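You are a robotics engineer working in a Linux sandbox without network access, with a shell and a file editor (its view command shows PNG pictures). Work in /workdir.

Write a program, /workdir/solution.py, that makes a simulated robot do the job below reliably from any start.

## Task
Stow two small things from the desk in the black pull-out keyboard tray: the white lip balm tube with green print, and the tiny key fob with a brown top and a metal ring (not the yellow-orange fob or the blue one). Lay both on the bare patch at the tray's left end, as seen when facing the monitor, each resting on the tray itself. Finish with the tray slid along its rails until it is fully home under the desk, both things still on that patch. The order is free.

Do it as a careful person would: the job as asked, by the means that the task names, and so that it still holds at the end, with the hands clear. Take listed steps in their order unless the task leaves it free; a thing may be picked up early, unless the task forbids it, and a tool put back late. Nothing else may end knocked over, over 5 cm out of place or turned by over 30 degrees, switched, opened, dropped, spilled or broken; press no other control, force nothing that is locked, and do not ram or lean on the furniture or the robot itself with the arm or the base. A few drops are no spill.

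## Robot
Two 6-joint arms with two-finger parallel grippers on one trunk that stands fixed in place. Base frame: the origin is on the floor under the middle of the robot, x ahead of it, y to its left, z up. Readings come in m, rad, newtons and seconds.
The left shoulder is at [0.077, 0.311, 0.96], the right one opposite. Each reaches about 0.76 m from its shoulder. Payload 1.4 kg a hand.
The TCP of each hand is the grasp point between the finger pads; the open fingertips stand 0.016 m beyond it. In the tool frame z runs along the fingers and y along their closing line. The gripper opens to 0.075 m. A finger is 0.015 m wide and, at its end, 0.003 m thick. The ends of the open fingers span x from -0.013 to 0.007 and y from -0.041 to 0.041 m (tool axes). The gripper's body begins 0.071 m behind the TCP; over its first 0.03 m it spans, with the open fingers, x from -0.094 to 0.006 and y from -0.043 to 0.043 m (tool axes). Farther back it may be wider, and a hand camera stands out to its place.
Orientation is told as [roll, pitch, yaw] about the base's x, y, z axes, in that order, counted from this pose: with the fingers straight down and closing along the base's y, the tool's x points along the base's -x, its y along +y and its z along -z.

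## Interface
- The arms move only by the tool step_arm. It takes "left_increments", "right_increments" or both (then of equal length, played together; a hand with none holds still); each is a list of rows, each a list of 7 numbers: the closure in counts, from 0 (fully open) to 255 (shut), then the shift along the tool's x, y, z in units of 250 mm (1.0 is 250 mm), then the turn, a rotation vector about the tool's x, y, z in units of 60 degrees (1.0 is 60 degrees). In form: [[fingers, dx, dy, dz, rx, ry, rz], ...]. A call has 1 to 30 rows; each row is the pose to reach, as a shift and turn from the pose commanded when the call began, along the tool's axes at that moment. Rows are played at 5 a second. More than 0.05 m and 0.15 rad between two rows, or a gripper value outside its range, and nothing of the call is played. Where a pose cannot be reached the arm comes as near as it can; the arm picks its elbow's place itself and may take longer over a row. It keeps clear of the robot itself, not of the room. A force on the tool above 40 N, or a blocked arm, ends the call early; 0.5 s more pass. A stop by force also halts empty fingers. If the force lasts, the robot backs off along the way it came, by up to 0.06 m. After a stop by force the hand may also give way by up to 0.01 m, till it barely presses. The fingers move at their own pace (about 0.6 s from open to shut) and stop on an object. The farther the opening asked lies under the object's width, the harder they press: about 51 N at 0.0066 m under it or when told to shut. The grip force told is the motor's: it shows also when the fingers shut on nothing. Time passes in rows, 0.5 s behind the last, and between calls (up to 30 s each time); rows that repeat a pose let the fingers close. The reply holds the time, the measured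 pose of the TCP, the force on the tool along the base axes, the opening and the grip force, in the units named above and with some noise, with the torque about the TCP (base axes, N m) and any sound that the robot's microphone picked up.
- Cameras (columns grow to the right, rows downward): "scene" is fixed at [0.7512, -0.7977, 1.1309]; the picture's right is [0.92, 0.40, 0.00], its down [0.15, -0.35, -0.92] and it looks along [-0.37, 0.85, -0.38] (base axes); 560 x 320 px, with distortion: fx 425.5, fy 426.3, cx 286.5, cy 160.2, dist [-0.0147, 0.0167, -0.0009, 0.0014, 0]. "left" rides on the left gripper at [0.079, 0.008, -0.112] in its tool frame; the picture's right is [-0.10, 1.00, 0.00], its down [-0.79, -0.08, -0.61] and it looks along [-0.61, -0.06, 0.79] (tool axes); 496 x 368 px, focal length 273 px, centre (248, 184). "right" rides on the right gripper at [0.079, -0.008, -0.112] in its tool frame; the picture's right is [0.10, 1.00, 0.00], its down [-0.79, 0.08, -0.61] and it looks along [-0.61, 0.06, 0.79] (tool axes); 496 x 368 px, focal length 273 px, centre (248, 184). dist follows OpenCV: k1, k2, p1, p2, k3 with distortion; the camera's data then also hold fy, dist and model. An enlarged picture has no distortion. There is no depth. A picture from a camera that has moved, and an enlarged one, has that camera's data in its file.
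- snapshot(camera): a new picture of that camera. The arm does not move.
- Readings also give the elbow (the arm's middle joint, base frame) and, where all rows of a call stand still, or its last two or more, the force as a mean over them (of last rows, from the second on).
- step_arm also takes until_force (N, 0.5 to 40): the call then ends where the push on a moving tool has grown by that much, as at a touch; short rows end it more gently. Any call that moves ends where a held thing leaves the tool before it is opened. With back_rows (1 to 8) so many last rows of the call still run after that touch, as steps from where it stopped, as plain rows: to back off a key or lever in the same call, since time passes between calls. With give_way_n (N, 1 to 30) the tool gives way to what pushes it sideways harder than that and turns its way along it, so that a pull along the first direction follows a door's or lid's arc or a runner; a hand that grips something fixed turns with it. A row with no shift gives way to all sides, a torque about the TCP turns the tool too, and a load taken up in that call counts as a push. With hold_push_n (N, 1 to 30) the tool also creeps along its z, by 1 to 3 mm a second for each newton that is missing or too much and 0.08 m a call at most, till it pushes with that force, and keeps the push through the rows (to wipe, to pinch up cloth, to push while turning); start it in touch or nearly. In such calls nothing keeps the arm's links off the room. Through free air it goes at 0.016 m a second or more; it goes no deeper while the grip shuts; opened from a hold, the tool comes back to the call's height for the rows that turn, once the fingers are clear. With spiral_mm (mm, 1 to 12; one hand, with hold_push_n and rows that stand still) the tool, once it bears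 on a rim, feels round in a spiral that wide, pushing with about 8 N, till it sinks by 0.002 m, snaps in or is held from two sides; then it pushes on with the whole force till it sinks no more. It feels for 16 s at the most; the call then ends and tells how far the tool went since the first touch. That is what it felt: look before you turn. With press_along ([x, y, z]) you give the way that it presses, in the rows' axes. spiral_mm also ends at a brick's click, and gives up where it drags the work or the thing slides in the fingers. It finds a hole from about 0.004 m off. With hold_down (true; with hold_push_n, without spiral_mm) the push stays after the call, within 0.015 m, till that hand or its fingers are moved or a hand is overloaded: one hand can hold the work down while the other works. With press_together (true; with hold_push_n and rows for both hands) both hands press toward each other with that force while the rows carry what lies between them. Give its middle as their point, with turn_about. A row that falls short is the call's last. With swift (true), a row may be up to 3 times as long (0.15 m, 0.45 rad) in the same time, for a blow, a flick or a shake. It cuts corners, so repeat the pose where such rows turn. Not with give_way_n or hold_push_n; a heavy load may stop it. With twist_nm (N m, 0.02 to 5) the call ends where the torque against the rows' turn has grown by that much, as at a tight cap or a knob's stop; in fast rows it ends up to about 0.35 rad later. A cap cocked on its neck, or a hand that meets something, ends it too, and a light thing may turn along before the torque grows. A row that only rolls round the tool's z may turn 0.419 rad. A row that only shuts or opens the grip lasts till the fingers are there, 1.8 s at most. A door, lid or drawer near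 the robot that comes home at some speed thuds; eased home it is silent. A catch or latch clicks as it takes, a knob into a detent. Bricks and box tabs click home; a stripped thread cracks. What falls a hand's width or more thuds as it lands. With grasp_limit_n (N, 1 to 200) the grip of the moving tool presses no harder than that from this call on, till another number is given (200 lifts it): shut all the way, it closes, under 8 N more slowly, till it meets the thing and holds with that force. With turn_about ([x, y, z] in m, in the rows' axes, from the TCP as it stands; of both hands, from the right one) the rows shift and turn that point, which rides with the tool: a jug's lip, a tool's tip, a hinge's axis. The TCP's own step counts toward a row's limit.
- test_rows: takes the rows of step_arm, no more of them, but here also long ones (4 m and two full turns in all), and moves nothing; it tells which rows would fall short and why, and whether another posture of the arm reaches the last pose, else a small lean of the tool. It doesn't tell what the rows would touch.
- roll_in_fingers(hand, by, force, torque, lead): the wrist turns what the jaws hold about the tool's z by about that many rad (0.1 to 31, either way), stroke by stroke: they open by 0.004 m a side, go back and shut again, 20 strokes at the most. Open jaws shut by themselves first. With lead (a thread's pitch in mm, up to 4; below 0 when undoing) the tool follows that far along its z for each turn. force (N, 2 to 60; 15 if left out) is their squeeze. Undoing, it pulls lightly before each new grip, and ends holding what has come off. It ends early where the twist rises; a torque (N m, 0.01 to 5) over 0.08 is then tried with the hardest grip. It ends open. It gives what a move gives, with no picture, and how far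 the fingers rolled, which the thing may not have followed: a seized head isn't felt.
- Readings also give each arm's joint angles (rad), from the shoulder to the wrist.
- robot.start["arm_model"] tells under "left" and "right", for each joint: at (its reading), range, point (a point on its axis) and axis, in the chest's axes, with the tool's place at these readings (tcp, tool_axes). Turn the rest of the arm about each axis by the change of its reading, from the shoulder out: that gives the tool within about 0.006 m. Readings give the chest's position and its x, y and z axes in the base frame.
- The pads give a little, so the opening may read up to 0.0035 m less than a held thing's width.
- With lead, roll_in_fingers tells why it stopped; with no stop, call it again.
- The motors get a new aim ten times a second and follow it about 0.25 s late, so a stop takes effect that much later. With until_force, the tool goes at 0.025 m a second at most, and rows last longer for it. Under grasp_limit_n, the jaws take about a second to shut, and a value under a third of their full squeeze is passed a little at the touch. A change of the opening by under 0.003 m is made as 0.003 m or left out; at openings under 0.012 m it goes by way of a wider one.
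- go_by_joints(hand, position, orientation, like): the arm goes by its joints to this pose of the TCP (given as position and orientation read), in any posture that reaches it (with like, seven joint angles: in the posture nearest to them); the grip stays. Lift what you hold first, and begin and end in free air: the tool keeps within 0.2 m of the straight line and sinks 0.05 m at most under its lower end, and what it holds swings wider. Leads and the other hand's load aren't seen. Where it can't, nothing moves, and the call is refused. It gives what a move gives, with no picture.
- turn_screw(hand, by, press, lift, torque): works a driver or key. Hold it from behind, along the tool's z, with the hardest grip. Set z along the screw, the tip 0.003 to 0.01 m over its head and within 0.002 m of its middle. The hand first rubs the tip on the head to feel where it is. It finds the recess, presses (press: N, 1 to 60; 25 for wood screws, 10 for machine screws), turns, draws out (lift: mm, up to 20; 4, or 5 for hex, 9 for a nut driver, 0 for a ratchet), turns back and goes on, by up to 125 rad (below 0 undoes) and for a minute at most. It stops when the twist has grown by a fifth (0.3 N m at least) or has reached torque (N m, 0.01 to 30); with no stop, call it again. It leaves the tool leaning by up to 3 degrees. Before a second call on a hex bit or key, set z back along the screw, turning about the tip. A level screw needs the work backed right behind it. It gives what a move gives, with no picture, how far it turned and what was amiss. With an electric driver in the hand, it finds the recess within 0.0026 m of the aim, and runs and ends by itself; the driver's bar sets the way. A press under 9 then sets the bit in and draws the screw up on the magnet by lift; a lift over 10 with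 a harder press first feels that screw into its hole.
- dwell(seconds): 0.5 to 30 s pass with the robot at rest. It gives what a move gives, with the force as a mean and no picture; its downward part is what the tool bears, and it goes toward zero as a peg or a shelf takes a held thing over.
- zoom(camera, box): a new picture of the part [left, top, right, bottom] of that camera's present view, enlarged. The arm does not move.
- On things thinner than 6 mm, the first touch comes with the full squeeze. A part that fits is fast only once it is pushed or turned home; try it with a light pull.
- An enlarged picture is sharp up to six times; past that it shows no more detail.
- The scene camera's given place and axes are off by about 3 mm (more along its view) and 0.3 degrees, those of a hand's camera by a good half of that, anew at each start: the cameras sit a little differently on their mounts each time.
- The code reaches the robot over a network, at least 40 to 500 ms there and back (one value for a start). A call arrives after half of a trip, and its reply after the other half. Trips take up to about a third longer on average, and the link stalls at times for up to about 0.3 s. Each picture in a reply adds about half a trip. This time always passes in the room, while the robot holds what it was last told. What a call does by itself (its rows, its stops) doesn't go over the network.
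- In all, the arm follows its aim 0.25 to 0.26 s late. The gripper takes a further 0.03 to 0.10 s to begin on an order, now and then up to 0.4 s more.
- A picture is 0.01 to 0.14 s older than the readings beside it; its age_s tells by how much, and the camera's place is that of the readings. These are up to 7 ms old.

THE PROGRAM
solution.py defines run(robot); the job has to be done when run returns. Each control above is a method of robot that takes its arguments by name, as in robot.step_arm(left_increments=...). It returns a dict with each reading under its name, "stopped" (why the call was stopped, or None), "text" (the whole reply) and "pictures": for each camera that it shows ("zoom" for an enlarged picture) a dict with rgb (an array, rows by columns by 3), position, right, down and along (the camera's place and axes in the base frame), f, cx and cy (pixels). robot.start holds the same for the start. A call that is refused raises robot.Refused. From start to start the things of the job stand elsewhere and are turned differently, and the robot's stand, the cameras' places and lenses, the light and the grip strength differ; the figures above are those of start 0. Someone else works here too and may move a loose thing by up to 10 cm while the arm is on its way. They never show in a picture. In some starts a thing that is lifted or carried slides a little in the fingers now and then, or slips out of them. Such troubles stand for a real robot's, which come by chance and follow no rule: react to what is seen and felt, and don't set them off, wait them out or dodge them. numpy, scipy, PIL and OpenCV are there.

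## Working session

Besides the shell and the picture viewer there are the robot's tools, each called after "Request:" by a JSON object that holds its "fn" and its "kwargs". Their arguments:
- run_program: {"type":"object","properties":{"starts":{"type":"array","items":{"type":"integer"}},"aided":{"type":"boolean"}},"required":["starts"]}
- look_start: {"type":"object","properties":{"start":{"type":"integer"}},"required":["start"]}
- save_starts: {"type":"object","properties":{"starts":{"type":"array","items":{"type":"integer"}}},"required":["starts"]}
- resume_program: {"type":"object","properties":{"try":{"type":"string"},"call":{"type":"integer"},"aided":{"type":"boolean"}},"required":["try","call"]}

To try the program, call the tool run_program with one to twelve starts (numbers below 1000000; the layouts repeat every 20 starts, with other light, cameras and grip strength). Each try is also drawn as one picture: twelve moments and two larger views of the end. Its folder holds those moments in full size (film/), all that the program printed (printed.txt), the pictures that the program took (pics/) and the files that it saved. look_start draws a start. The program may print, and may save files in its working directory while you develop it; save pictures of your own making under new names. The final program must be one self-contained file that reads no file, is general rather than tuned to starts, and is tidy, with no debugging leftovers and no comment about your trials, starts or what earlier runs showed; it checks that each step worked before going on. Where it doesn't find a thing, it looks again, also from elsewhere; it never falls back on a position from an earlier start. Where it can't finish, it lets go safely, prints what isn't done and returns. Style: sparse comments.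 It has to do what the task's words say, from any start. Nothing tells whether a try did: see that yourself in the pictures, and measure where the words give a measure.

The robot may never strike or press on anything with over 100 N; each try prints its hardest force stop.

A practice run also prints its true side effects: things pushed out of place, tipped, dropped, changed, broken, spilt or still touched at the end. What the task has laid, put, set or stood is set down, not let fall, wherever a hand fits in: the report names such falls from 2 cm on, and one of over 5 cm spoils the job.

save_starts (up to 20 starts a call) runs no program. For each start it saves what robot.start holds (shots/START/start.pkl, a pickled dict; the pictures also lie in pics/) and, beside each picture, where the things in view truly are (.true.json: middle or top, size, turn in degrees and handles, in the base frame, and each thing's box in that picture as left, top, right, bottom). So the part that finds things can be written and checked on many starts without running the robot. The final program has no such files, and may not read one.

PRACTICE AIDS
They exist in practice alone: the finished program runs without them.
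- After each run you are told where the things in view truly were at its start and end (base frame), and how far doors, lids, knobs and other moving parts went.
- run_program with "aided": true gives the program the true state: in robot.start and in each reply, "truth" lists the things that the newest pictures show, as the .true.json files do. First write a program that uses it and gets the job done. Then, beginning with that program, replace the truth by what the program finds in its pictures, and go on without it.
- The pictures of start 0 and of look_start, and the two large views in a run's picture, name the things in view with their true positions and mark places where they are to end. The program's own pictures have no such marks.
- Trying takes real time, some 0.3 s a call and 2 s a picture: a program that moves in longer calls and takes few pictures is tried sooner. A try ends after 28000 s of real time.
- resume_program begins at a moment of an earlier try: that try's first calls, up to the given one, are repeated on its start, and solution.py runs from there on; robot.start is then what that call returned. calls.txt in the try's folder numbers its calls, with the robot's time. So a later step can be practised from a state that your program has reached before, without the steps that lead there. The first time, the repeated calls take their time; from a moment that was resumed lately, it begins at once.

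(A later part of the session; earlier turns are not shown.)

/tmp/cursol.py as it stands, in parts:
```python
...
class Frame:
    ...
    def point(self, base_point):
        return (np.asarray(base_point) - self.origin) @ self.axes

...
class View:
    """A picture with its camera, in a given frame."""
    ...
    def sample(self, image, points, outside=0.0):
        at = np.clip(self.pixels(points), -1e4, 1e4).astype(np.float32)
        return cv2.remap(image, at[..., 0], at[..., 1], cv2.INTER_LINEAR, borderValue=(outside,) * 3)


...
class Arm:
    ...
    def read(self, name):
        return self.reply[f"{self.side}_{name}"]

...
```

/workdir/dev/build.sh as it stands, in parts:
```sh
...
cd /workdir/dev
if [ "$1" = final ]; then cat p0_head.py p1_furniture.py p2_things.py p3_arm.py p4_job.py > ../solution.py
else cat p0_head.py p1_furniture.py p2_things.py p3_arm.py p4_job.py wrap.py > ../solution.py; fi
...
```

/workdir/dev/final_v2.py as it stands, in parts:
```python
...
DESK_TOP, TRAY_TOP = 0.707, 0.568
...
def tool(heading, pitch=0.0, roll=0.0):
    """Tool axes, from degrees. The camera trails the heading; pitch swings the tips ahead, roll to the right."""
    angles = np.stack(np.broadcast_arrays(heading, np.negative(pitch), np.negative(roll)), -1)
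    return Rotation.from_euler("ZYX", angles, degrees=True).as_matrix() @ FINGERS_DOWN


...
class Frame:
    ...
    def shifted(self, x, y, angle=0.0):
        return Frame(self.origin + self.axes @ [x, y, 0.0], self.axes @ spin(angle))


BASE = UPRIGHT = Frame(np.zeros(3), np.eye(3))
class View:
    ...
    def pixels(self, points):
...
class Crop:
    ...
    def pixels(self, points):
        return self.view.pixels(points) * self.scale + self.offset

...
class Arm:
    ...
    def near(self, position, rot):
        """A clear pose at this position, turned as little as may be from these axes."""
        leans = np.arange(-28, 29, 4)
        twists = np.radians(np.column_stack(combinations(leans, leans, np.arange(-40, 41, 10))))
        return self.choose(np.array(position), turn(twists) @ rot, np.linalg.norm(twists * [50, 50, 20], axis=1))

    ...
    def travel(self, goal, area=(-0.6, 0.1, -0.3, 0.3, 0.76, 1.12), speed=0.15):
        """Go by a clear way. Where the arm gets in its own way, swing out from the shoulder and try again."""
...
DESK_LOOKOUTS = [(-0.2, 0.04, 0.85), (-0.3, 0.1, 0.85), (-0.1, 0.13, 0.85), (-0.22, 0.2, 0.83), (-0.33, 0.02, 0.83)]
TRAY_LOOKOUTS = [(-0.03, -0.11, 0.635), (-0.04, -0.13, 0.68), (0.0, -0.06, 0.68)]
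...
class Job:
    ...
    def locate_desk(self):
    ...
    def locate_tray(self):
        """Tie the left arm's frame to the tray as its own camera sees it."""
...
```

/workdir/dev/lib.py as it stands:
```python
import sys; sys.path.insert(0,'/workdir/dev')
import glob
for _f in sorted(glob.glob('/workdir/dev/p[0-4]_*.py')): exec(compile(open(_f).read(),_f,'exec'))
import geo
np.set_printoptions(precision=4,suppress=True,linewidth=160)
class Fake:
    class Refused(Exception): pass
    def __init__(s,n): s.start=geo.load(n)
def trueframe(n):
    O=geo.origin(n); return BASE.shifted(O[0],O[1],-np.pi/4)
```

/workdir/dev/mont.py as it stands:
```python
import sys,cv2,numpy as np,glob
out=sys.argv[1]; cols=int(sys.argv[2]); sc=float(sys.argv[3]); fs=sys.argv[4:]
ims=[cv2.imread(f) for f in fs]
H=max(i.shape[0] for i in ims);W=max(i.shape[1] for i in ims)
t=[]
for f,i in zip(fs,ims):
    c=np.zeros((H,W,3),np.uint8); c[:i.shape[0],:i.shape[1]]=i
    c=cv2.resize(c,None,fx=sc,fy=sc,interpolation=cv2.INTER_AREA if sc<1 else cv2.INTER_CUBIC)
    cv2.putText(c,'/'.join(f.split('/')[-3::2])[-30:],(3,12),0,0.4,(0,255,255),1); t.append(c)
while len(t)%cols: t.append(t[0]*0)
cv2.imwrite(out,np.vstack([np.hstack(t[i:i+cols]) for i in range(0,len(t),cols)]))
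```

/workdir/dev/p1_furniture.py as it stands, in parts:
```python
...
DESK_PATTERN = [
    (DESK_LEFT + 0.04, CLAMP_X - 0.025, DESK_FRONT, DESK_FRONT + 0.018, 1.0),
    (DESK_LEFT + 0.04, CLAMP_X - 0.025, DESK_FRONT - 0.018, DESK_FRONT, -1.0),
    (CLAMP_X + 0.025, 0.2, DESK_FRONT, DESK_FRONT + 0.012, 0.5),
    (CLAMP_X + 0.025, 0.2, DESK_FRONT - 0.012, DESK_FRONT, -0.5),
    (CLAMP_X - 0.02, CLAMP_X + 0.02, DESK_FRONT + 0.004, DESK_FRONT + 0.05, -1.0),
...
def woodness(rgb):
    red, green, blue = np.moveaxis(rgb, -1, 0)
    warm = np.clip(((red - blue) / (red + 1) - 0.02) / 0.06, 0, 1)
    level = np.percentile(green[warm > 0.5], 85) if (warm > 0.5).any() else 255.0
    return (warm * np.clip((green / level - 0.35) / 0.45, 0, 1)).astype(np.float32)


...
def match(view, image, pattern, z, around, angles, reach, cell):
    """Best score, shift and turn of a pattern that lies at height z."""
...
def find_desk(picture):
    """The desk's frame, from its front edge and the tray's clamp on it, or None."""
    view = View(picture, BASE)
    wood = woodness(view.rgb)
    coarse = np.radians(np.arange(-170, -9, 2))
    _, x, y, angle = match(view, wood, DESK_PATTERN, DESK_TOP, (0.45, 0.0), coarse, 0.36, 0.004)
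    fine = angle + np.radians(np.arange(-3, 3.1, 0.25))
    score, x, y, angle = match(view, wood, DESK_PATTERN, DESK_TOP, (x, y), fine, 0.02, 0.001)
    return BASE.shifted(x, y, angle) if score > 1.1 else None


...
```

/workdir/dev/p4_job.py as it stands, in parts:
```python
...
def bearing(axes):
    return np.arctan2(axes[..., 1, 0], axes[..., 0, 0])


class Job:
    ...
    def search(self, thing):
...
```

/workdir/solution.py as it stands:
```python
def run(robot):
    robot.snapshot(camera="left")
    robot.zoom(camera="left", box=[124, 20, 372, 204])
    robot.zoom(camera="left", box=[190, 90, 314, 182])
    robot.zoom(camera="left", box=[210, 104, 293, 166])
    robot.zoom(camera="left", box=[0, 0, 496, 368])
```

Request:
{"fn": "resume_program", "kwargs": {"try": "024_start717", "call": 11}}

```text
start 717: the program ran to its end; ended at 33 s after 5 calls; force stops 0; side effects: none; picture: runs/025_start717/film.png
truly, at the start (base frame, m): lip balm middle [0.467, 0.099, 0.715], turned -45.0 degrees; keyboard tray top [0.487, -0.118, 0.568], turned -45.0 degrees; brown key fob middle [0.464, 0.257, 0.712], turned 95.0 degrees; keyboard tray middle [0.714, -0.284, 0.558], slid to 0.24 (shut 0.0, open 0.24); microphone boom wing knob middle [0.494, 0.462, 0.979], turned to 0.0 degrees (shut 0.0, open 90.0); microphone boom swivel middle [0.514, 0.441, 0.977], turned to -0.0 degrees (shut 0.0, open 60.0); microphone boom middle [0.541, 0.457, 1.003], turned to -0.0 degrees (shut 0.0, open 35.0); microphone stand middle [0.536, 0.456, 0.834], turned -45.0 degrees; brown key fob's button middle [0.453, 0.267, 0.72], slid to -0.0 (shut 0.0, open 0.004); lip balm cap middle [0.448, 0.08, 0.715], turned -45.0 degrees; left clamp knob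 middle [0.513, 0.021, 0.637], turned to 0.0 degrees (shut 0.0, open 90.0); microphone middle [0.695, 0.598, 1.02], turned to -0.0 degrees (shut 0.0, open 30.0)
truly, at the end (base frame, m): lip balm middle [0.467, 0.099, 0.715], turned -45.0 degrees; keyboard tray top [0.487, -0.118, 0.568], turned -45.0 degrees; brown key fob middle [0.464, 0.257, 0.712], turned 95.0 degrees; keyboard tray middle [0.714, -0.284, 0.558], slid to 0.24 (shut 0.0, open 0.24); lip balm cap middle [0.448, 0.08, 0.715], turned -45.0 degrees; left clamp knob middle [0.513, 0.021, 0.637], turned to 0.0 degrees (shut 0.0, open 90.0); microphone boom swivel middle [0.514, 0.441, 0.977], turned to -0.0 degrees (shut 0.0, open 60.0); white remote control middle [0.659, 0.161, 0.715], turned 72.0 degrees; microphone boom wing knob middle [0.494, 0.462, 0.979], turned to 0.0 degrees (shut 0.0, open 90.0); microphone stand middle [0.536, 0.456, 0.834], turned -45.0 degrees; microphone boom middle [0.541, 0.457, 1.003], turned to -0.0 degrees (shut 0.0, open 35.0); left speaker grille middle [0.732, 0.324, 0.849], turned -44.0 degrees; headphone plug middle [0.346, 0.222, 0.435], turned -45.0 degrees; computer power button middle [0.385, 0.184, 0.426], slid to -0.0 (shut 0.0, open 0.002)
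truly, parts that move: keyboard tray slides from 0 (shut) to 240 (open) mm: 240 at the start, 240 to 240 on the way, 240 at the end; microphone boom wing knob turns from 0 (shut) to 90 (open) degrees: 0 at the start, 0 to 0 on the way, 0 at the end; microphone boom swivel turns from 0 (shut) to 60 (open) degrees: -0 at the start, -0 to -0 on the way, -0 at the end; microphone boom turns from 0 (shut) to 35 (open) degrees: -0 at the start, -0 to -0 on the way, -0 at the end; brown key fob's button slides from 0 (shut) to 4 (open) mm: -0 at the start, -0 to -0 on the way, -0 at the end; left clamp knob turns from 0 (shut) to 90 (open) degrees: 0 at the start, 0 to 0 on the way, 0 at the end; microphone turns from 0 (shut) to 30 (open) degrees: -0 at the start, -0 to -0 on the way, -0 at the end; left ctrl key slides from 0 (shut) to 4 (open) mm: -0 at the start, -0 to -0 on the way, -0 at the end
```

```bash
cd /workdir; cp dev/final_v2.py solution.py; ls runs/025_start717/pics | grep png; python3 dev/mont.py v/r717b.png 3 1 $(ls runs/025_start717/pics/*.png | tail -6)
```

```text
017_left.png
018_zoom.png
019_zoom.png
020_zoom.png
021_zoom.png
```

View /workdir/v/r717b.png

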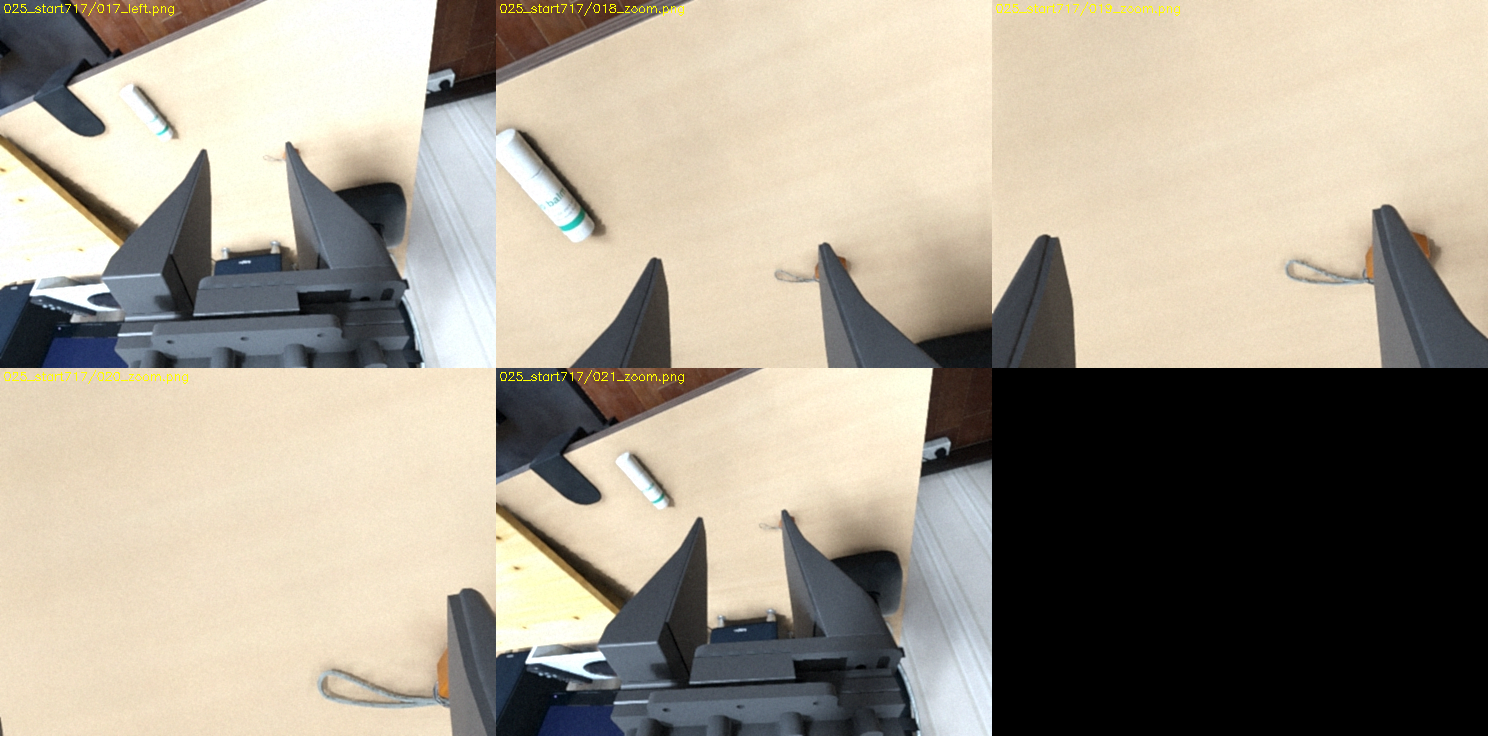

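```bash
cd /workdir; cp dev/final_v2.py solution.py; cat >> solution.py <<'E'


def run(robot):
    job = Job(robot)
    arm = job.left
    def st(tag, r, k="left"):
        p = r["pictures"][k]; a = p["rgb"].astype(float)
        print(tag, "t", r.get("clock"), "mean %.0f" % a.mean(), "median %.0f" % np.median(a), "clip %.2f" % (a.min(-1) > 245).mean(), "grip %.1f" % a[335:350, 200:300].mean(), sorted(k for k in p if k != "rgb") if tag == "first" else "")
    def snap(tag): st(tag, robot.snapshot(camera="left"))
    def zoom(tag, box): st(tag, robot.zoom(camera="left", box=box), "zoom")
    st("first", robot.start)
    job.locate_desk(); job.locate_tray()
    snap("tray"); snap("tray")
    arm.travel(arm.near(DESK_LOOKOUTS[0], tool(70, 15)))
    for i in range(4): snap("desk")
    robot.dwell(seconds=10); snap("desk after dwell"); snap("desk")
    zoom("zoom all", [0, 0, 496, 368]); snap("desk")
    zoom("zoom half", [124, 40, 372, 224]); zoom("zoom half", [124, 40, 372, 224]); zoom("zoom half", [124, 40, 372, 224]); snap("desk")
    arm.travel(arm.near(TRAY_LOOKOUTS[0], tool(90, 5)))
    zoom("tray zoom", [124, 40, 372, 224]); snap("tray"); snap("tray")
    arm.travel(arm.near(DESK_LOOKOUTS[0], tool(70, 15)))
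    zoom("zoom half", [124, 40, 372, 224]); snap("desk")
E
```

```text
(no output)
```

Request:
{"fn": "run_program", "kwargs": {"starts": [717,517], "aided": true}}

```text
start 717: the program ran to its end; ended at 55 s after 30 calls; force stops 0; side effects: none; picture: runs/026_start717/film.png
truly, at the start (base frame, m): lip balm middle [0.467, 0.099, 0.715], turned -45.0 degrees; keyboard tray top [0.487, -0.118, 0.568], turned -45.0 degrees; brown key fob middle [0.464, 0.257, 0.712], turned 95.0 degrees; keyboard tray middle [0.714, -0.284, 0.558], slid to 0.24 (shut 0.0, open 0.24); microphone boom wing knob middle [0.494, 0.462, 0.979], turned to 0.0 degrees (shut 0.0, open 90.0); microphone boom swivel middle [0.514, 0.441, 0.977], turned to -0.0 degrees (shut 0.0, open 60.0); microphone boom middle [0.541, 0.457, 1.003], turned to -0.0 degrees (shut 0.0, open 35.0); microphone stand middle [0.536, 0.456, 0.834], turned -45.0 degrees; brown key fob's button middle [0.453, 0.267, 0.72], slid to -0.0 (shut 0.0, open 0.004); lip balm cap middle [0.448, 0.08, 0.715], turned -45.0 degrees; left clamp knob middle [0.513, 0.021, 0.637], turned to 0.0 degrees (shut 0.0, open 90.0); microphone middle [0.695, 0.598, 1.02], turned to -0.0 degrees (shut 0.0, open 30.0)
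truly, at the end (base frame, m): lip balm middle [0.467, 0.099, 0.715], turned -45.0 degrees; keyboard tray top [0.487, -0.118, 0.568], turned -45.0 degrees; brown key fob middle [0.464, 0.257, 0.712], turned 95.0 degrees; keyboard tray middle [0.714, -0.284, 0.558], slid to 0.24 (shut 0.0, open 0.24); lip balm cap middle [0.448, 0.08, 0.715], turned -45.0 degrees; left clamp knob middle [0.513, 0.021, 0.637], turned to 0.0 degrees (shut 0.0, open 90.0); brown key fob's button middle [0.453, 0.267, 0.72], slid to -0.0 (shut 0.0, open 0.004); white remote's on button middle [0.609, 0.178, 0.723], slid to -0.0 (shut 0.0, open 0.001); white remote's cooler button middle [0.623, 0.164, 0.723], slid to -0.0 (shut 0.0, open 0.001); white remote control middle [0.659, 0.161, 0.715], turned 72.0 degrees; escape key middle [0.567, -0.144, 0.6], slid to -0.0 (shut 0.0, open 0.004); tick key middle [0.549, -0.162, 0.598], slid to -0.0 (shut 0.0, open 0.004); Tab key middle [0.539, -0.179, 0.597], slid to -0.0 (shut 0.0, open 0.004); caps lock key middle [0.527, -0.194, 0.595], slid to -0.0 (shut 0.0, open 0.004); 1 key middle [0.563, -0.175, 0.598], slid to -0.0 (shut 0.0, open 0.004); left ctrl key middle [0.497, -0.217, 0.593], slid to -0.0 (shut 0.0, open 0.004)
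truly, parts that move: keyboard tray slides from 0 (shut) to 240 (open) mm: 240 at the start, 240 to 240 on the way, 240 at the end; microphone boom wing knob turns from 0 (shut) to 90 (open) degrees: 0 at the start, 0 to 0 on the way, 0 at the end; microphone boom swivel turns from 0 (shut) to 60 (open) degrees: -0 at the start, -0 to -0 on the way, -0 at the end; microphone boom turns from 0 (shut) to 35 (open) degrees: -0 at the start, -0 to -0 on the way, -0 at the end; brown key fob's button slides from 0 (shut) to 4 (open) mm: -0 at the start, -0 to -0 on the way, -0 at the end; left clamp knob turns from 0 (shut) to 90 (open) degrees: 0 at the start, 0 to 0 on the way, 0 at the end; microphone turns from 0 (shut) to 30 (open) degrees: -0 at the start, -0 to -0 on the way, -0 at the end; left ctrl key slides from 0 (shut) to 4 (open) mm: -0 at the start, -0 to -0 on the way, -0 at the end
first t 0.0 mean 139 median 114 clip 0.15 grip 100.9 ['age_s', 'along', 'cx', 'cy', 'down', 'f', 'position', 'right']
tray t None mean 136 median 134 clip 0.06 grip 160.7 
tray t None mean 130 median 128 clip 0.05 grip 153.0 
desk t None mean 165 median 154 clip 0.34 grip 149.0 
desk t None mean 169 median 161 clip 0.36 grip 156.4 
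desk t None mean 161 median 145 clip 0.30 grip 140.7 
desk t None mean 162 median 148 clip 0.31 grip 143.5 
desk after dwell t None mean 164 median 152 clip 0.33 grip 146.8 
desk t None mean 167 median 156 clip 0.34 grip 151.5 
zoom all t None mean 143 median 117 clip 0.07 grip 111.9 
desk t None mean 167 median 158 clip 0.35 grip 152.9 
zoom half t None mean 172 median 215 clip 0.21 grip 234.6 
zoom half t None mean 157 median 188 clip 0.02 grip 222.8 
zoom half t None mean 157 median 187 clip 0.02 grip 222.0 
desk t None mean 165 median 153 clip 0.33 grip 148.5 
tray zoom t None mean 91 median 84 clip 0.01 grip 70.8 
tray t None mean 130 median 126 clip 0.06 grip 148.3 
tray t None mean 131 median 128 clip 0.06 grip 150.7 
zoom half t None mean 154 median 182 clip 0.02 grip 222.2 
desk t None mean 164 median 151 clip 0.33 grip 147.0

start 517: the program ran to its end; ended at 39 s after 27 calls; force stops 0; side effects: none; picture: runs/026_start517/film.png
truly, at the start (base frame, m): lip balm middle [0.467, 0.099, 0.715], turned -45.0 degrees; keyboard tray top [0.487, -0.119, 0.568], turned -45.0 degrees; brown key fob middle [0.465, 0.256, 0.712], turned 95.0 degrees; keyboard tray middle [0.714, -0.284, 0.558], slid to 0.24 (shut 0.0, open 0.24); microphone boom wing knob middle [0.494, 0.462, 0.979], turned to 0.0 degrees (shut 0.0, open 90.0); microphone boom swivel middle [0.514, 0.441, 0.977], turned to -0.0 degrees (shut 0.0, open 60.0); microphone boom middle [0.542, 0.457, 1.003], turned to -0.0 degrees (shut 0.0, open 35.0); lip balm cap middle [0.448, 0.079, 0.715], turned -45.0 degrees; left ctrl key middle [0.497, -0.217, 0.593], slid to -0.0 (shut 0.0, open 0.004); microphone stand middle [0.536, 0.456, 0.834], turned -45.0 degrees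; left shift key middle [0.517, -0.211, 0.594], slid to -0.0 (shut 0.0, open 0.004); system key middle [0.514, -0.234, 0.593], slid to -0.0 (shut 0.0, open 0.004); caps lock key middle [0.527, -0.194, 0.595], slid to -0.0 (shut 0.0, open 0.004); Tab key middle [0.539, -0.179, 0.597], slid to -0.0 (shut 0.0, open 0.004); left Alt key middle [0.53, -0.251, 0.593], slid to -0.0 (shut 0.0, open 0.004); Z key middle [0.539, -0.233, 0.594], slid to -0.0 (shut 0.0, open 0.004)
truly, at the end (base frame, m): lip balm middle [0.467, 0.099, 0.715], turned -45.0 degrees; keyboard tray top [0.487, -0.119, 0.568], turned -45.0 degrees; brown key fob middle [0.465, 0.256, 0.712], turned 95.0 degrees; keyboard tray middle [0.714, -0.284, 0.558], slid to 0.24 (shut 0.0, open 0.24); lip balm cap middle [0.448, 0.079, 0.715], turned -45.0 degrees; left clamp knob middle [0.513, 0.021, 0.637], turned to 0.0 degrees (shut 0.0, open 90.0); brown key fob's button middle [0.453, 0.267, 0.72], slid to -0.0 (shut 0.0, open 0.004); white remote's on button middle [0.609, 0.177, 0.723], slid to -0.0 (shut 0.0, open 0.001); white remote's cooler button middle [0.623, 0.163, 0.723], slid to -0.0 (shut 0.0, open 0.001); white remote control middle [0.659, 0.161, 0.715], turned 72.0 degrees; escape key middle [0.567, -0.145, 0.6], slid to -0.0 (shut 0.0, open 0.004); tick key middle [0.549, -0.162, 0.598], slid to -0.0 (shut 0.0, open 0.004); Tab key middle [0.539, -0.179, 0.597], slid to -0.0 (shut 0.0, open 0.004); caps lock key middle [0.527, -0.194, 0.595], slid to -0.0 (shut 0.0, open 0.004); 1 key middle [0.563, -0.176, 0.598], slid to -0.0 (shut 0.0, open 0.004); left ctrl key middle [0.497, -0.217, 0.593], slid to -0.0 (shut 0.0, open 0.004)
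truly, parts that move: keyboard tray slides from 0 (shut) to 240 (open) mm: 240 at the start, 240 to 240 on the way, 240 at the end; microphone boom wing knob turns from 0 (shut) to 90 (open) degrees: 0 at the start, 0 to 0 on the way, 0 at the end; microphone boom swivel turns from 0 (shut) to 60 (open) degrees: -0 at the start, -0 to -0 on the way, -0 at the end; microphone boom turns from 0 (shut) to 35 (open) degrees: -0 at the start, -0 to -0 on the way, -0 at the end; left ctrl key slides from 0 (shut) to 4 (open) mm: -0 at the start, -0 to -0 on the way, -0 at the end; left shift key slides from 0 (shut) to 4 (open) mm: -0 at the start, -0 to -0 on the way, -0 at the end; system key slides from 0 (shut) to 4 (open) mm: -0 at the start, -0 to -0 on the way, -0 at the end; caps lock key slides from 0 (shut) to 4 (open) mm: -0 at the start, -0 to -0 on the way, -0 at the end
first t 0.0 mean 90 median 65 clip 0.00 grip 56.2 ['age_s', 'along', 'cx', 'cy', 'down', 'f', 'position', 'right']
tray t None mean 81 median 76 clip 0.00 grip 81.7 
tray t None mean 80 median 75 clip 0.00 grip 80.4 
desk t None mean 111 median 88 clip 0.00 grip 83.9 
desk t None mean 120 median 95 clip 0.00 grip 90.8 
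desk t None mean 117 median 93 clip 0.00 grip 88.2 
desk t None mean 104 median 82 clip 0.00 grip 78.4 
desk after dwell t None mean 118 median 94 clip 0.00 grip 89.1 
desk t None mean 105 median 83 clip 0.00 grip 79.1 
zoom all t None mean 92 median 69 clip 0.00 grip 65.2 
desk t None mean 119 median 95 clip 0.00 grip 89.9 
zoom half t None mean 105 median 125 clip 0.00 grip 168.0 
zoom half t None mean 99 median 117 clip 0.00 grip 159.2 
zoom half t None mean 87 median 104 clip 0.00 grip 141.7 
desk t None mean 115 median 92 clip 0.00 grip 87.0 
tray zoom t None mean 55 median 49 clip 0.00 grip 40.6 
tray t None mean 78 median 71 clip 0.00 grip 88.8 
tray t None mean 84 median 76 clip 0.00 grip 94.9 
zoom half t None mean 94 median 111 clip 0.00 grip 153.8 
desk t None mean 122 median 97 clip 0.01 grip 92.8
```

```bash
cd /workdir; cp dev/final_v2.py solution.py
```

```text
(no output)
```

Request:
{"fn": "save_starts", "kwargs": {"starts": [1000,1001,1002,1003,1004,1005,1006,1007,1008,1009,1010,1011,1012,1013,1014,1015,1016,1017,1018,1019]}}

```text
shots/1000: start.pkl, pics/000_scene.true.json, pics/000_right.true.json, pics/000_left.true.json
shots/1001: start.pkl, pics/000_scene.true.json, pics/000_right.true.json, pics/000_left.true.json
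shots/1002: start.pkl, pics/000_scene.true.json, pics/000_right.true.json, pics/000_left.true.json
shots/1003: start.pkl, pics/000_scene.true.json, pics/000_right.true.json, pics/000_left.true.json
shots/1004: start.pkl, pics/000_scene.true.json, pics/000_right.true.json, pics/000_left.true.json
shots/1005: start.pkl, pics/000_scene.true.json, pics/000_right.true.json, pics/000_left.true.json
shots/1006: start.pkl, pics/000_scene.true.json, pics/000_right.true.json, pics/000_left.true.json
shots/1007: start.pkl, pics/000_scene.true.json, pics/000_right.true.json, pics/000_left.true.json
shots/1008: start.pkl, pics/000_scene.true.json, pics/000_right.true.json, pics/000_left.true.json
shots/1009: start.pkl, pics/000_scene.true.json, pics/000_right.true.json, pics/000_left.true.json
shots/1010: start.pkl, pics/000_scene.true.json, pics/000_right.true.json, pics/000_left.true.json
shots/1011: start.pkl, pics/000_scene.true.json, pics/000_right.true.json, pics/000_left.true.json
shots/1012: start.pkl, pics/000_scene.true.json, pics/000_right.true.json, pics/000_left.true.json
shots/1013: start.pkl, pics/000_scene.true.json, pics/000_right.true.json, pics/000_left.true.json
shots/1014: start.pkl, pics/000_scene.true.json, pics/000_right.true.json, pics/000_left.true.json
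shots/1015: start.pkl, pics/000_scene.true.json, pics/000_right.true.json, pics/000_left.true.json
shots/1016: start.pkl, pics/000_scene.true.json, pics/000_right.true.json, pics/000_left.true.json
shots/1017: start.pkl, pics/000_scene.true.json, pics/000_right.true.json, pics/000_left.true.json
shots/1018: start.pkl, pics/000_scene.true.json, pics/000_right.true.json, pics/000_left.true.json
shots/1019: start.pkl, pics/000_scene.true.json, pics/000_right.true.json, pics/000_left.true.json
```

```bash
cd /workdir; cat > dev/expo.py <<'E'
import glob,cv2,numpy as np,sys,re
rows={}
for d in sorted(glob.glob('/workdir/shots/*'))+sorted(glob.glob('/workdir/runs/*_start*')):
    n=int(re.search(r'(\d+)$',d).group(1))
    if n in rows: continue
    try: ims=[cv2.imread(f'{d}/pics/000_{c}.png')[...,::-1].astype(float) for c in('left','scene')]
    except Exception: continue
    if n==0 and 'shots' not in d: continue
    L,S=ims; g=L[335:350,200:300].mean((0,1))
    lin=(L/255)**2.2
    rows[n]=(L.mean(),np.median(L),(L.min(-1)>245).mean(),g.mean(),g[2]/g[0],2*g[1]/(g[0]+g[2]),S.mean(),(S.min(-1)>245).mean(),np.percentile(L.mean(-1),95))
K=np.array(list(rows)); A=np.array(list(rows.values()))
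print(len(K))
for j,nm in enumerate('mean median clip grip b/r g/rb scenemean sceneclip p95'.split()):
    o=np.argsort(A[:,j]); print(nm.ljust(9),'med %.2f'%np.median(A[:,j]),'low',[(int(K[i]),round(float(A[i,j]),2)) for i in o[:5]],'\n           high',[(int(K[i]),round(float(A[i,j]),2)) for i in o[::-1][:7]])
E
python3 dev/expo.py
python3 - <<'E'
import glob,cv2,numpy as np,re
out=[]
for d in sorted(glob.glob('/workdir/runs/0[12][0-9]_start*')):
    if int(d.split('/')[-1][:3])<15: continue
    c=lambda fs:[round(float((cv2.imread(f).min(-1)>245).mean()),2) for f in fs]
    w=c(sorted(glob.glob(d+'/pics/*_left.png'))[:6]); z=c(sorted(glob.glob(d+'/pics/*_zoom.png'))[:8])
    if w: out.append((max(w),d[-12:],w,z))
for o in sorted(out)[::-1][:14]: print(o)
E
```

```text
119
mean      med 107.90 low [(17, 73.03), (0, 80.21), (27, 85.68), (6, 85.75), (517, 90.11)] 
           high [(110, 142.95), (1017, 139.54), (717, 139.38), (33, 135.94), (301, 133.92), (46, 132.13), (719, 132.06)]
median    med 92.00 low [(17, 51.0), (0, 56.0), (517, 65.0), (6, 69.0), (309, 70.0)] 
           high [(110, 127.0), (1017, 127.0), (33, 126.0), (719, 125.0), (301, 120.0), (1015, 119.0), (112, 117.0)]
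clip      med 0.00 low [(0, 0.0), (1001, 0.0), (1002, 0.0), (1012, 0.0), (1009, 0.0)] 
           high [(717, 0.15), (514, 0.05), (119, 0.02), (516, 0.02), (301, 0.02), (100, 0.02), (112, 0.01)]
grip      med 72.85 low [(19, 45.92), (17, 46.71), (1009, 47.79), (1002, 48.78), (1003, 49.08)] 
           high [(110, 109.26), (8, 105.0), (33, 104.69), (301, 103.61), (76, 102.25), (1004, 101.26), (717, 100.87)]
b/r       med 1.14 low [(3, 0.91), (106, 0.92), (0, 0.93), (6, 0.96), (24, 0.97)] 
           high [(519, 1.4), (710, 1.34), (514, 1.33), (305, 1.3), (1019, 1.29), (119, 1.28), (11, 1.27)]
g/rb      med 1.02 low [(33, 0.99), (106, 0.99), (512, 0.99), (517, 0.99), (108, 0.99)] 
           high [(2, 1.06), (1010, 1.06), (518, 1.06), (20, 1.06), (515, 1.05), (718, 1.05), (1017, 1.05)]
scenemean med 99.36 low [(1013, 69.27), (714, 81.14), (18, 81.83), (56, 82.41), (107, 83.2)] 
           high [(301, 125.31), (21, 123.82), (36, 123.03), (1006, 120.67), (1014, 117.52), (516, 115.03), (305, 114.6)]
sceneclip med 0.01 low [(13, 0.0), (18, 0.0), (17, 0.0), (16, 0.0), (1013, 0.0)] 
           high [(301, 0.08), (1006, 0.05), (1017, 0.04), (106, 0.03), (43, 0.03), (4, 0.03), (6, 0.03)]
p95       med 212.67 low [(17, 158.33), (27, 170.0), (6, 171.67), (106, 177.67), (1002, 180.67)] 
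           high [(717, 254.67), (514, 250.67), (119, 246.67), (100, 246.33), (110, 246.0), (301, 242.33), (516, 242.0)]
(0.48, '024_start717', [0.15, 0.07, 0.05, 0.36, 0.48, 0.38], [])
(0.34, '026_start717', [0.15, 0.07, 0.05, 0.06, 0.05, 0.34], [0.07, 0.21, 0.02, 0.02, 0.01, 0.02])
(0.16, '020_start110', [0.01, 0.01, 0.01, 0.16], [0.0, 0.0, 0.0, 0.05, 0.0, 0.0, 0.0, 0.05])
(0.09, '025_start717', [0.09], [0.01, 0.0, 0.0, 0.01])
(0.06, '023_start514', [0.05, 0.04, 0.06, 0.03], [0.0, 0.0, 0.0, 0.0, 0.0, 0.0, 0.0, 0.02])
(0.06, '022_start514', [0.05, 0.04, 0.06, 0.03], [0.0, 0.0, 0.0, 0.04, 0.0, 0.0, 0.0, 0.0])
(0.06, '020_start109', [0.0, 0.0, 0.0, 0.0, 0.0, 0.06], [0.0, 0.0, 0.0, 0.03, 0.0, 0.0, 0.0, 0.02])
(0.06, '019_start109', [0.0, 0.0, 0.0, 0.0, 0.0, 0.06], [0.0, 0.0, 0.0, 0.03, 0.0, 0.0, 0.0, 0.03])
(0.05, '020_start114', [0.0, 0.02, 0.02, 0.05], [0.0, 0.0, 0.0, 0.03, 0.0, 0.0, 0.0, 0.0])
(0.03, '019_start105', [0.0, 0.0, 0.0, 0.03], [0.0, 0.0, 0.0, 0.0, 0.0, 0.0, 0.0, 0.0])
(0.03, '019_start100', [0.02, 0.02, 0.03], [0.0, 0.0, 0.0, 0.04, 0.0, 0.0, 0.0, 0.0])
(0.02, 's/018_start5', [0.0, 0.0, 0.02, 0.01, 0.0, 0.0], [0.0, 0.0, 0.0, 0.0, 0.03, 0.0, 0.0, 0.0])
(0.02, 's/017_start5', [0.0, 0.0, 0.02, 0.01, 0.01, 0.02], [0.0, 0.0, 0.0, 0.0, 0.0, 0.0, 0.0, 0.0])
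(0.02, 's/015_start5', [0.0, 0.0, 0.02, 0.01, 0.0, 0.01], [0.0, 0.0, 0.0, 0.03, 0.0, 0.0, 0.0, 0.0])
```

```bash
cd /workdir; nproc; cat > dev/stressdesk.py <<'E'
exec(open('/workdir/dev/lib.py').read())
import json,re,os,sys
from multiprocessing import Pool
def pics():
    out={}
    for d in sorted(glob.glob('/workdir/shots/*'))+sorted(glob.glob('/workdir/runs/02[0-4]_start*')):
        n=int(re.search(r'(\d+)$',d).group(1))
        if n not in out and os.path.exists(d+'/pics/000_scene.json'): out[n]=d
    return out
def load(d):
    j=json.load(open(d+'/pics/000_scene.json'))
    return j
def one(a):
    n,d=a
    if 'shots' in d: pic=geo.load(n)['pictures']['scene']
    else: return None
    F=trueframe(n%20); res=[]
    for g in GAINS:
        p=dict(pic); p['rgb']=np.clip(pic['rgb']*np.array(g),0,255)
        f=find_desk(p)
        res.append(999 if f is None else int(1000*np.linalg.norm(F.point(f.origin)[:2])+100*abs(bearing(F.axes.T@f.axes))))
    return n,res
GAINS=[(1,1,1),(.7,.7,.7),(1.2,1.2,1.2),(1.35,1.35,1.35),(1.55,1.55,1.55),(1.07,1,.93),(.93,1,1.07),(1.12,1.2,1.28)]
if __name__=='__main__':
    R=[r for r in Pool(os.cpu_count()).map(one,list(pics().items())) if r]
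    A=np.array([r[1] for r in R]); K=np.array([r[0] for r in R])
    for g,c in zip(GAINS,A.T): print(g,'median',np.median(c),'max ok',c[c<40].max(),'none',K[c==999].tolist(),'wrong',[(int(k),int(v)) for k,v in zip(K,c) if 40<=v<999])
E
time python3 dev/stressdesk.py
```

```text
2
(1, 1, 1) median 7.5 max ok 37 none [] wrong []
(0.7, 0.7, 0.7) median 7.5 max ok 37 none [] wrong []
(1.2, 1.2, 1.2) median 8.0 max ok 36 none [] wrong [(1006, 63)]
(1.35, 1.35, 1.35) median 16.5 max ok 36 none [1004, 20, 27] wrong [(1005, 69), (1006, 63), (5, 40)]
(1.55, 1.55, 1.55) median 28.0 max ok 34 none [10, 1000, 1004, 1018, 19, 28, 29, 3, 33, 35, 36, 39, 9] wrong [(1003, 53), (1005, 69), (1006, 67), (1007, 451), (1016, 551), (1017, 56), (11, 47), (17, 64), (20, 59), (22, 42), (26, 40), (27, 63), (5, 41)]
(1.07, 1, 0.93) median 8.0 max ok 35 none [] wrong [(1013, 395), (1015, 40)]
(0.93, 1, 1.07) median 11.0 max ok 36 none [1004, 1011, 25, 31, 34, 36] wrong [(1, 363), (1006, 102), (1015, 54)]
(1.12, 1.2, 1.28) median 12.5 max ok 36 none [1004, 1006, 25, 31, 36] wrong [(1015, 68), (11, 91), (7, 106)]
real	1m56.357s
user	3m23.355s
sys	0m3.736s
```

```bash
cd /workdir; cat > dev/deskcol.py <<'E'
exec(open('/workdir/dev/lib.py').read())
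import os
rows=[]
for n in sorted(map(int,os.listdir('/workdir/shots'))):
    pic=geo.load(n)['pictures']['scene']; F=trueframe(n%20); v=View(pic,F)
    x,y=np.meshgrid(np.linspace(-.39,.2,60),np.linspace(.082,.095,3))
    s=v.sample(v.rgb,np.stack([x,y,0*x+DESK_TOP],-1)).reshape(-1,3)
    s=s[s[:,1]>np.percentile(s[:,1],50)]; m=np.median(s,0)
    a=v.rgb.reshape(-1,3); gw=a.mean(0); br=a[(a[:,1]>np.percentile(a[:,1],50))]; med=np.median((br[:,2]+1)/(br[:,0]+1))
    f=find_desk(pic); e=F.point(f.origin)[:2]*1000; an=np.degrees(bearing(F.axes.T@f.axes))
    rows.append((n,*m,m[2]/m[0],gw[2]/gw[0],med,m[2]/m[0]/(gw[2]/gw[0]),m[2]/m[0]/med,*e,an))
A=np.array(rows); np.set_printoptions(precision=2,linewidth=200)
print(A[np.argsort(A[:,4])][[0,1,2,3,-8,-7,-6,-5,-4,-3,-2,-1]]); print(A.mean(0)); print(A.std(0))
print(A[np.argsort(-np.hypot(A[:,9],A[:,10]))][:10])
E
python3 dev/deskcol.py; python3 dev/mont.py v/sc.png 3 1 shots/{1004,1006,1015,1013,36,25}/pics/000_scene.png
```

```text
[[   0.    204.31  174.18  137.2     0.67    0.75    0.83    0.9     0.81   -8.29    3.18   -0.25]
 [  13.    224.34  196.85  157.14    0.7     0.84    0.87    0.84    0.81   -6.42    0.9     0.25]
 [  24.    207.97  179.1   146.08    0.7     0.87    0.88    0.81    0.8    -2.05   -1.84   -0.25]
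 [   6.    211.58  187.12  150.      0.71    0.92    0.9     0.77    0.79   -0.29    7.94   -0.5 ]
 [   9.    182.88  171.69  153.46    0.84    1.      1.01    0.84    0.83   -1.27   10.     -0.25]
 [1013.    111.65  103.06   93.82    0.84    1.05    1.02    0.8     0.83   -9.16   15.09   -0.5 ]
 [1011.    228.45  216.96  192.54    0.84    1.03    1.06    0.82    0.8    -5.19    4.85    0.  ]
 [   1.    172.7   166.77  151.68    0.88    1.12    1.08    0.78    0.82  -11.07    9.93   -0.75]
 [1004.    225.01  216.63  199.02    0.88    1.01    1.06    0.88    0.83   -6.98    2.28   -0.25]
 [  36.    215.42  207.58  193.86    0.9     1.      1.06    0.9     0.85  -16.1     9.01   -0.25]
 [1015.    151.21  142.91  136.23    0.9     0.97    1.      0.93    0.9   -28.03   21.43   -1.  ]
 [  34.    129.49  124.75  117.08    0.9     1.04    1.06    0.87    0.85  -19.06   15.38   -0.5 ]]
[349.5  209.94 192.91 165.3    0.79   0.95   0.99   0.83   0.8   -0.62   0.97  -0.05]
[466.8   28.1   25.34  21.67   0.05   0.07   0.05   0.05   0.03   9.7    7.85   0.34]
[[1015.    151.21  142.91  136.23    0.9     0.97    1.      0.93    0.9   -28.03   21.43   -1.  ]
 [  22.    199.94  182.05  151.66    0.76    0.93    1.01    0.82    0.75   31.26  -15.81    0.5 ]
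 [  34.    129.49  124.75  117.08    0.9     1.04    1.06    0.87    0.85  -19.06   15.38   -0.5 ]
 [1014.    175.49  160.9   136.79    0.78    0.92    0.96    0.84    0.81  -18.55   15.6     0.  ]
 [1003.    213.38  197.51  169.2     0.79    0.92    0.98    0.86    0.81   18.3   -14.83    0.25]
 [  36.    215.42  207.58  193.86    0.9     1.      1.06    0.9     0.85  -16.1     9.01   -0.25]
 [  38.    130.56  118.29  103.14    0.79    0.95    0.96    0.83    0.82   -1.71   18.04    0.  ]
 [1013.    111.65  103.06   93.82    0.84    1.05    1.02    0.8     0.83   -9.16   15.09   -0.5 ]
 [1001.    219.69  208.03  178.65    0.81    0.92    1.01    0.89    0.8    17.1    -3.84    0.25]
 [1005.    220.08  203.95  172.95    0.79    1.      1.      0.78    0.79    6.91  -15.89   -0.25]]
```

View /workdir/v/sc.png

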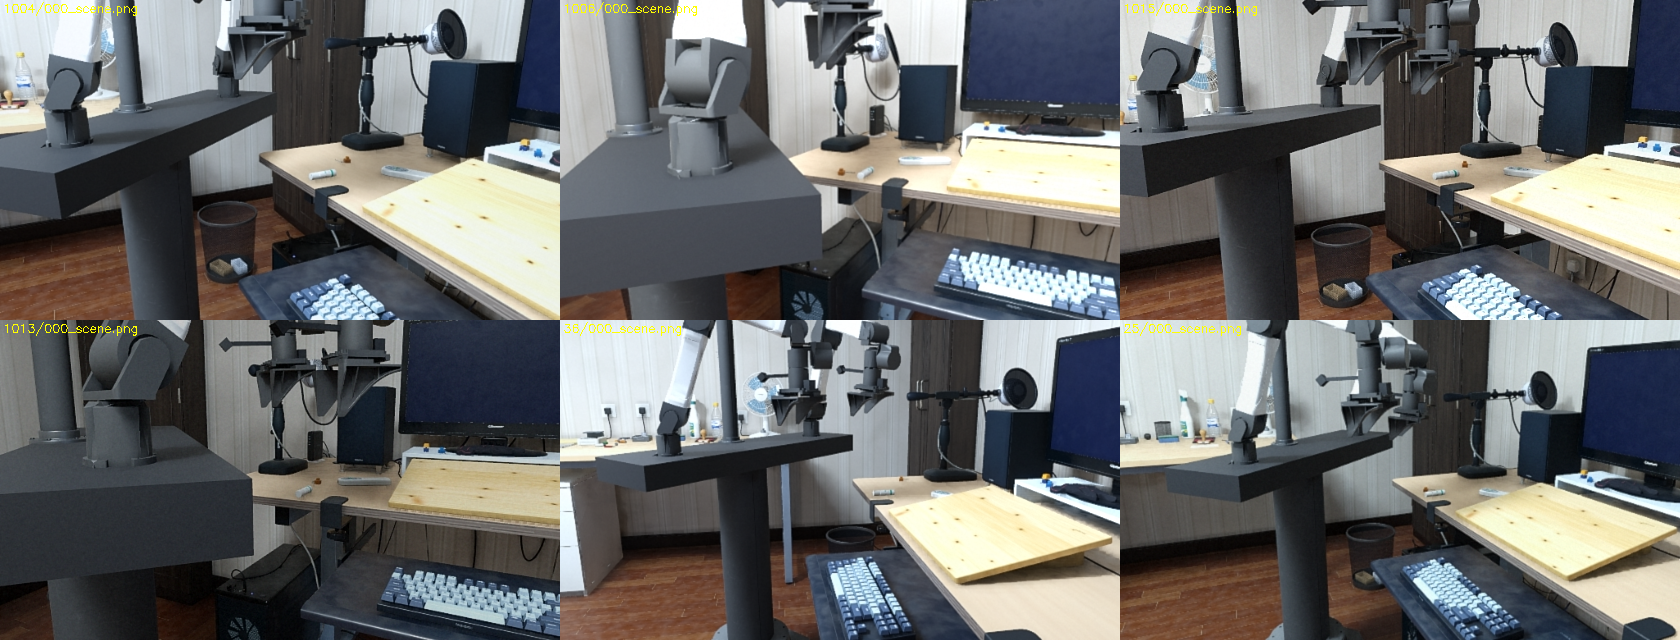

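```bash
cd /workdir/dev; python3 - <<'E'
def rep(f,a,b):
    s=open(f).read(); assert s.count(a)==1,(f,a,s.count(a)); open(f,'w').write(s.replace(a,b))
rep('p1_furniture.py','''    view = View(picture, BASE)
    wood = woodness(view.rgb)
    coarse = np.radians(np.arange(-170, -9, 2))
    _, x, y, angle = match(view, wood, DESK_PATTERN, DESK_TOP, (0.45, 0.0), coarse, 0.36, 0.004)
    fine = angle + np.radians(np.arange(-3, 3.1, 0.25))
    score, x, y, angle = match(view, wood, DESK_PATTERN, DESK_TOP, (x, y), fine, 0.02, 0.001)
    return''','''    def fit(white_balance):
        wood = woodness(view.rgb * [1.0, 1.0, white_balance])
        coarse = np.radians(np.arange(-170, -9, 2))
        _, x, y, angle = match(view, wood, DESK_PATTERN, DESK_TOP, (0.45, 0.0), coarse, 0.36, 0.004)
        fine = angle + np.radians(np.arange(-3, 3.1, 0.25))
        return match(view, wood, DESK_PATTERN, DESK_TOP, (x, y), fine, 0.02, 0.001)

    view = View(picture, BASE)
    score, x, y, angle = max(map(fit, (0.88, 1.0, 1.1)))
    return''')
E
cd ..; time python3 dev/stressdesk.py
```

```text
(1, 1, 1) median 8.0 max ok 35 none [] wrong [(1013, 395), (1015, 40)]
(0.7, 0.7, 0.7) median 8.0 max ok 35 none [] wrong [(1013, 395), (1015, 40)]
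(1.2, 1.2, 1.2) median 8.5 max ok 35 none [] wrong [(1013, 395), (1015, 41)]
(1.35, 1.35, 1.35) median 11.5 max ok 36 none [] wrong [(1006, 63), (1013, 396), (20, 52)]
(1.55, 1.55, 1.55) median 16.5 max ok 34 none [] wrong [(1000, 386), (1005, 69), (1006, 67), (1007, 451), (1013, 396), (11, 47), (20, 52), (22, 40), (27, 63), (5, 41)]
(1.07, 1, 0.93) median 8.0 max ok 35 none [] wrong [(1013, 395), (1015, 40)]
(0.93, 1, 1.07) median 8.0 max ok 37 none [] wrong []
(1.12, 1.2, 1.28) median 8.0 max ok 36 none [] wrong [(1015, 41), (3, 103)]
real	5m41.156s
user	9m55.149s
sys	0m8.594s
```

```bash
cd /workdir; cmp solution.py dev/final_v2.py && echo "solution = v2"; diff dev/bak3/p1_furniture.py dev/p1_furniture.py; cat > dev/showdesk.py <<'E'
exec(open('/workdir/dev/lib.py').read())
import sys
tiles=[]
for n,g in [(1013,(1,1,.88)),(1013,(1,1,1)),(1,(.93,1,1.07)),(1006,(1.35,1.35,1.35*.88)),(1007,(1.55,1.55,1.55)),(3,(1.12,1.2,1.28*.88))]:
    pic=dict(geo.load(n)['pictures']['scene']); pic['rgb']=np.clip(pic['rgb']*np.array(g),0,255)
    view=View(pic,BASE); wood=woodness(view.rgb)
    _,x,y,a=match(view,wood,DESK_PATTERN,DESK_TOP,(0.45,0),np.radians(np.arange(-170,-9,2)),.36,.004)
    s,x,y,a=match(view,wood,DESK_PATTERN,DESK_TOP,(x,y),a+np.radians(np.arange(-3,3.1,.25)),.02,.001)
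    F=BASE.shifted(x,y,a); print(n,g,round(s,2),trueframe(n%20).point(F.origin),np.degrees(a))
    im=np.dstack([wood*255]*3).astype(np.uint8).copy(); v=View(pic,F)
    for b in DESK_PATTERN:
        P=v.pixels(np.array([(b[0],b[2],DESK_TOP),(b[1],b[2],DESK_TOP),(b[1],b[3],DESK_TOP),(b[0],b[3],DESK_TOP)]))
        cv2.polylines(im,[np.round(P).astype(np.int32)],True,(0,200,0) if b[4]>0 else (0,0,255))
    cv2.putText(im,f'{n} {s:.2f}',(5,15),0,.5,(0,255,255)); tiles.append(im)
cv2.imwrite('/workdir/v/desk.png',np.vstack([np.hstack(tiles[:3]),np.hstack(tiles[3:])]))
E
python3 dev/showdesk.py
```

```text
solution = v2
53a54,60
>     def fit(white_balance):
>         wood = woodness(view.rgb * [1.0, 1.0, white_balance])
>         coarse = np.radians(np.arange(-170, -9, 2))
>         _, x, y, angle = match(view, wood, DESK_PATTERN, DESK_TOP, (0.45, 0.0), coarse, 0.36, 0.004)
>         fine = angle + np.radians(np.arange(-3, 3.1, 0.25))
>         return match(view, wood, DESK_PATTERN, DESK_TOP, (x, y), fine, 0.02, 0.001)
> 
55,59c62
<     wood = woodness(view.rgb)
<     coarse = np.radians(np.arange(-170, -9, 2))
<     _, x, y, angle = match(view, wood, DESK_PATTERN, DESK_TOP, (0.45, 0.0), coarse, 0.36, 0.004)
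<     fine = angle + np.radians(np.arange(-3, 3.1, 0.25))
<     score, x, y, angle = match(view, wood, DESK_PATTERN, DESK_TOP, (x, y), fine, 0.02, 0.001)
---
>     score, x, y, angle = max(map(fit, (0.88, 1.0, 1.1)))
65c68
<     corner = (TRAY_LEFT + 0.003, TRAY_FRONT - 0.011)  # allowing for the edge's thickness and the hand's droop
---
>     corner = (TRAY_LEFT + 0.001, TRAY_FRONT - 0.011)  # allowing for the edge's thickness and the hand's droop
1013 (1, 1, 0.88) 1.58 [-0.2888 -0.0495  0.    ] -104.0
1013 (1, 1, 1) 1.44 [-0.0092  0.0151  0.    ] -45.5
1 (0.93, 1, 1.07) 1.28 [-0.0702  0.2006  0.    ] -131.25
1006 (1.35, 1.35, 1.1880000000000002) 1.25 [-0.4391  0.0927  0.    ] -90.75
1007 (1.55, 1.55, 1.55) 1.41 [-0.3316 -0.2969  0.    ] -41.25000000000001
3 (1.12, 1.2, 1.1264) 1.41 [0.0058 0.0046 0.    ] -45.75000000000001
```

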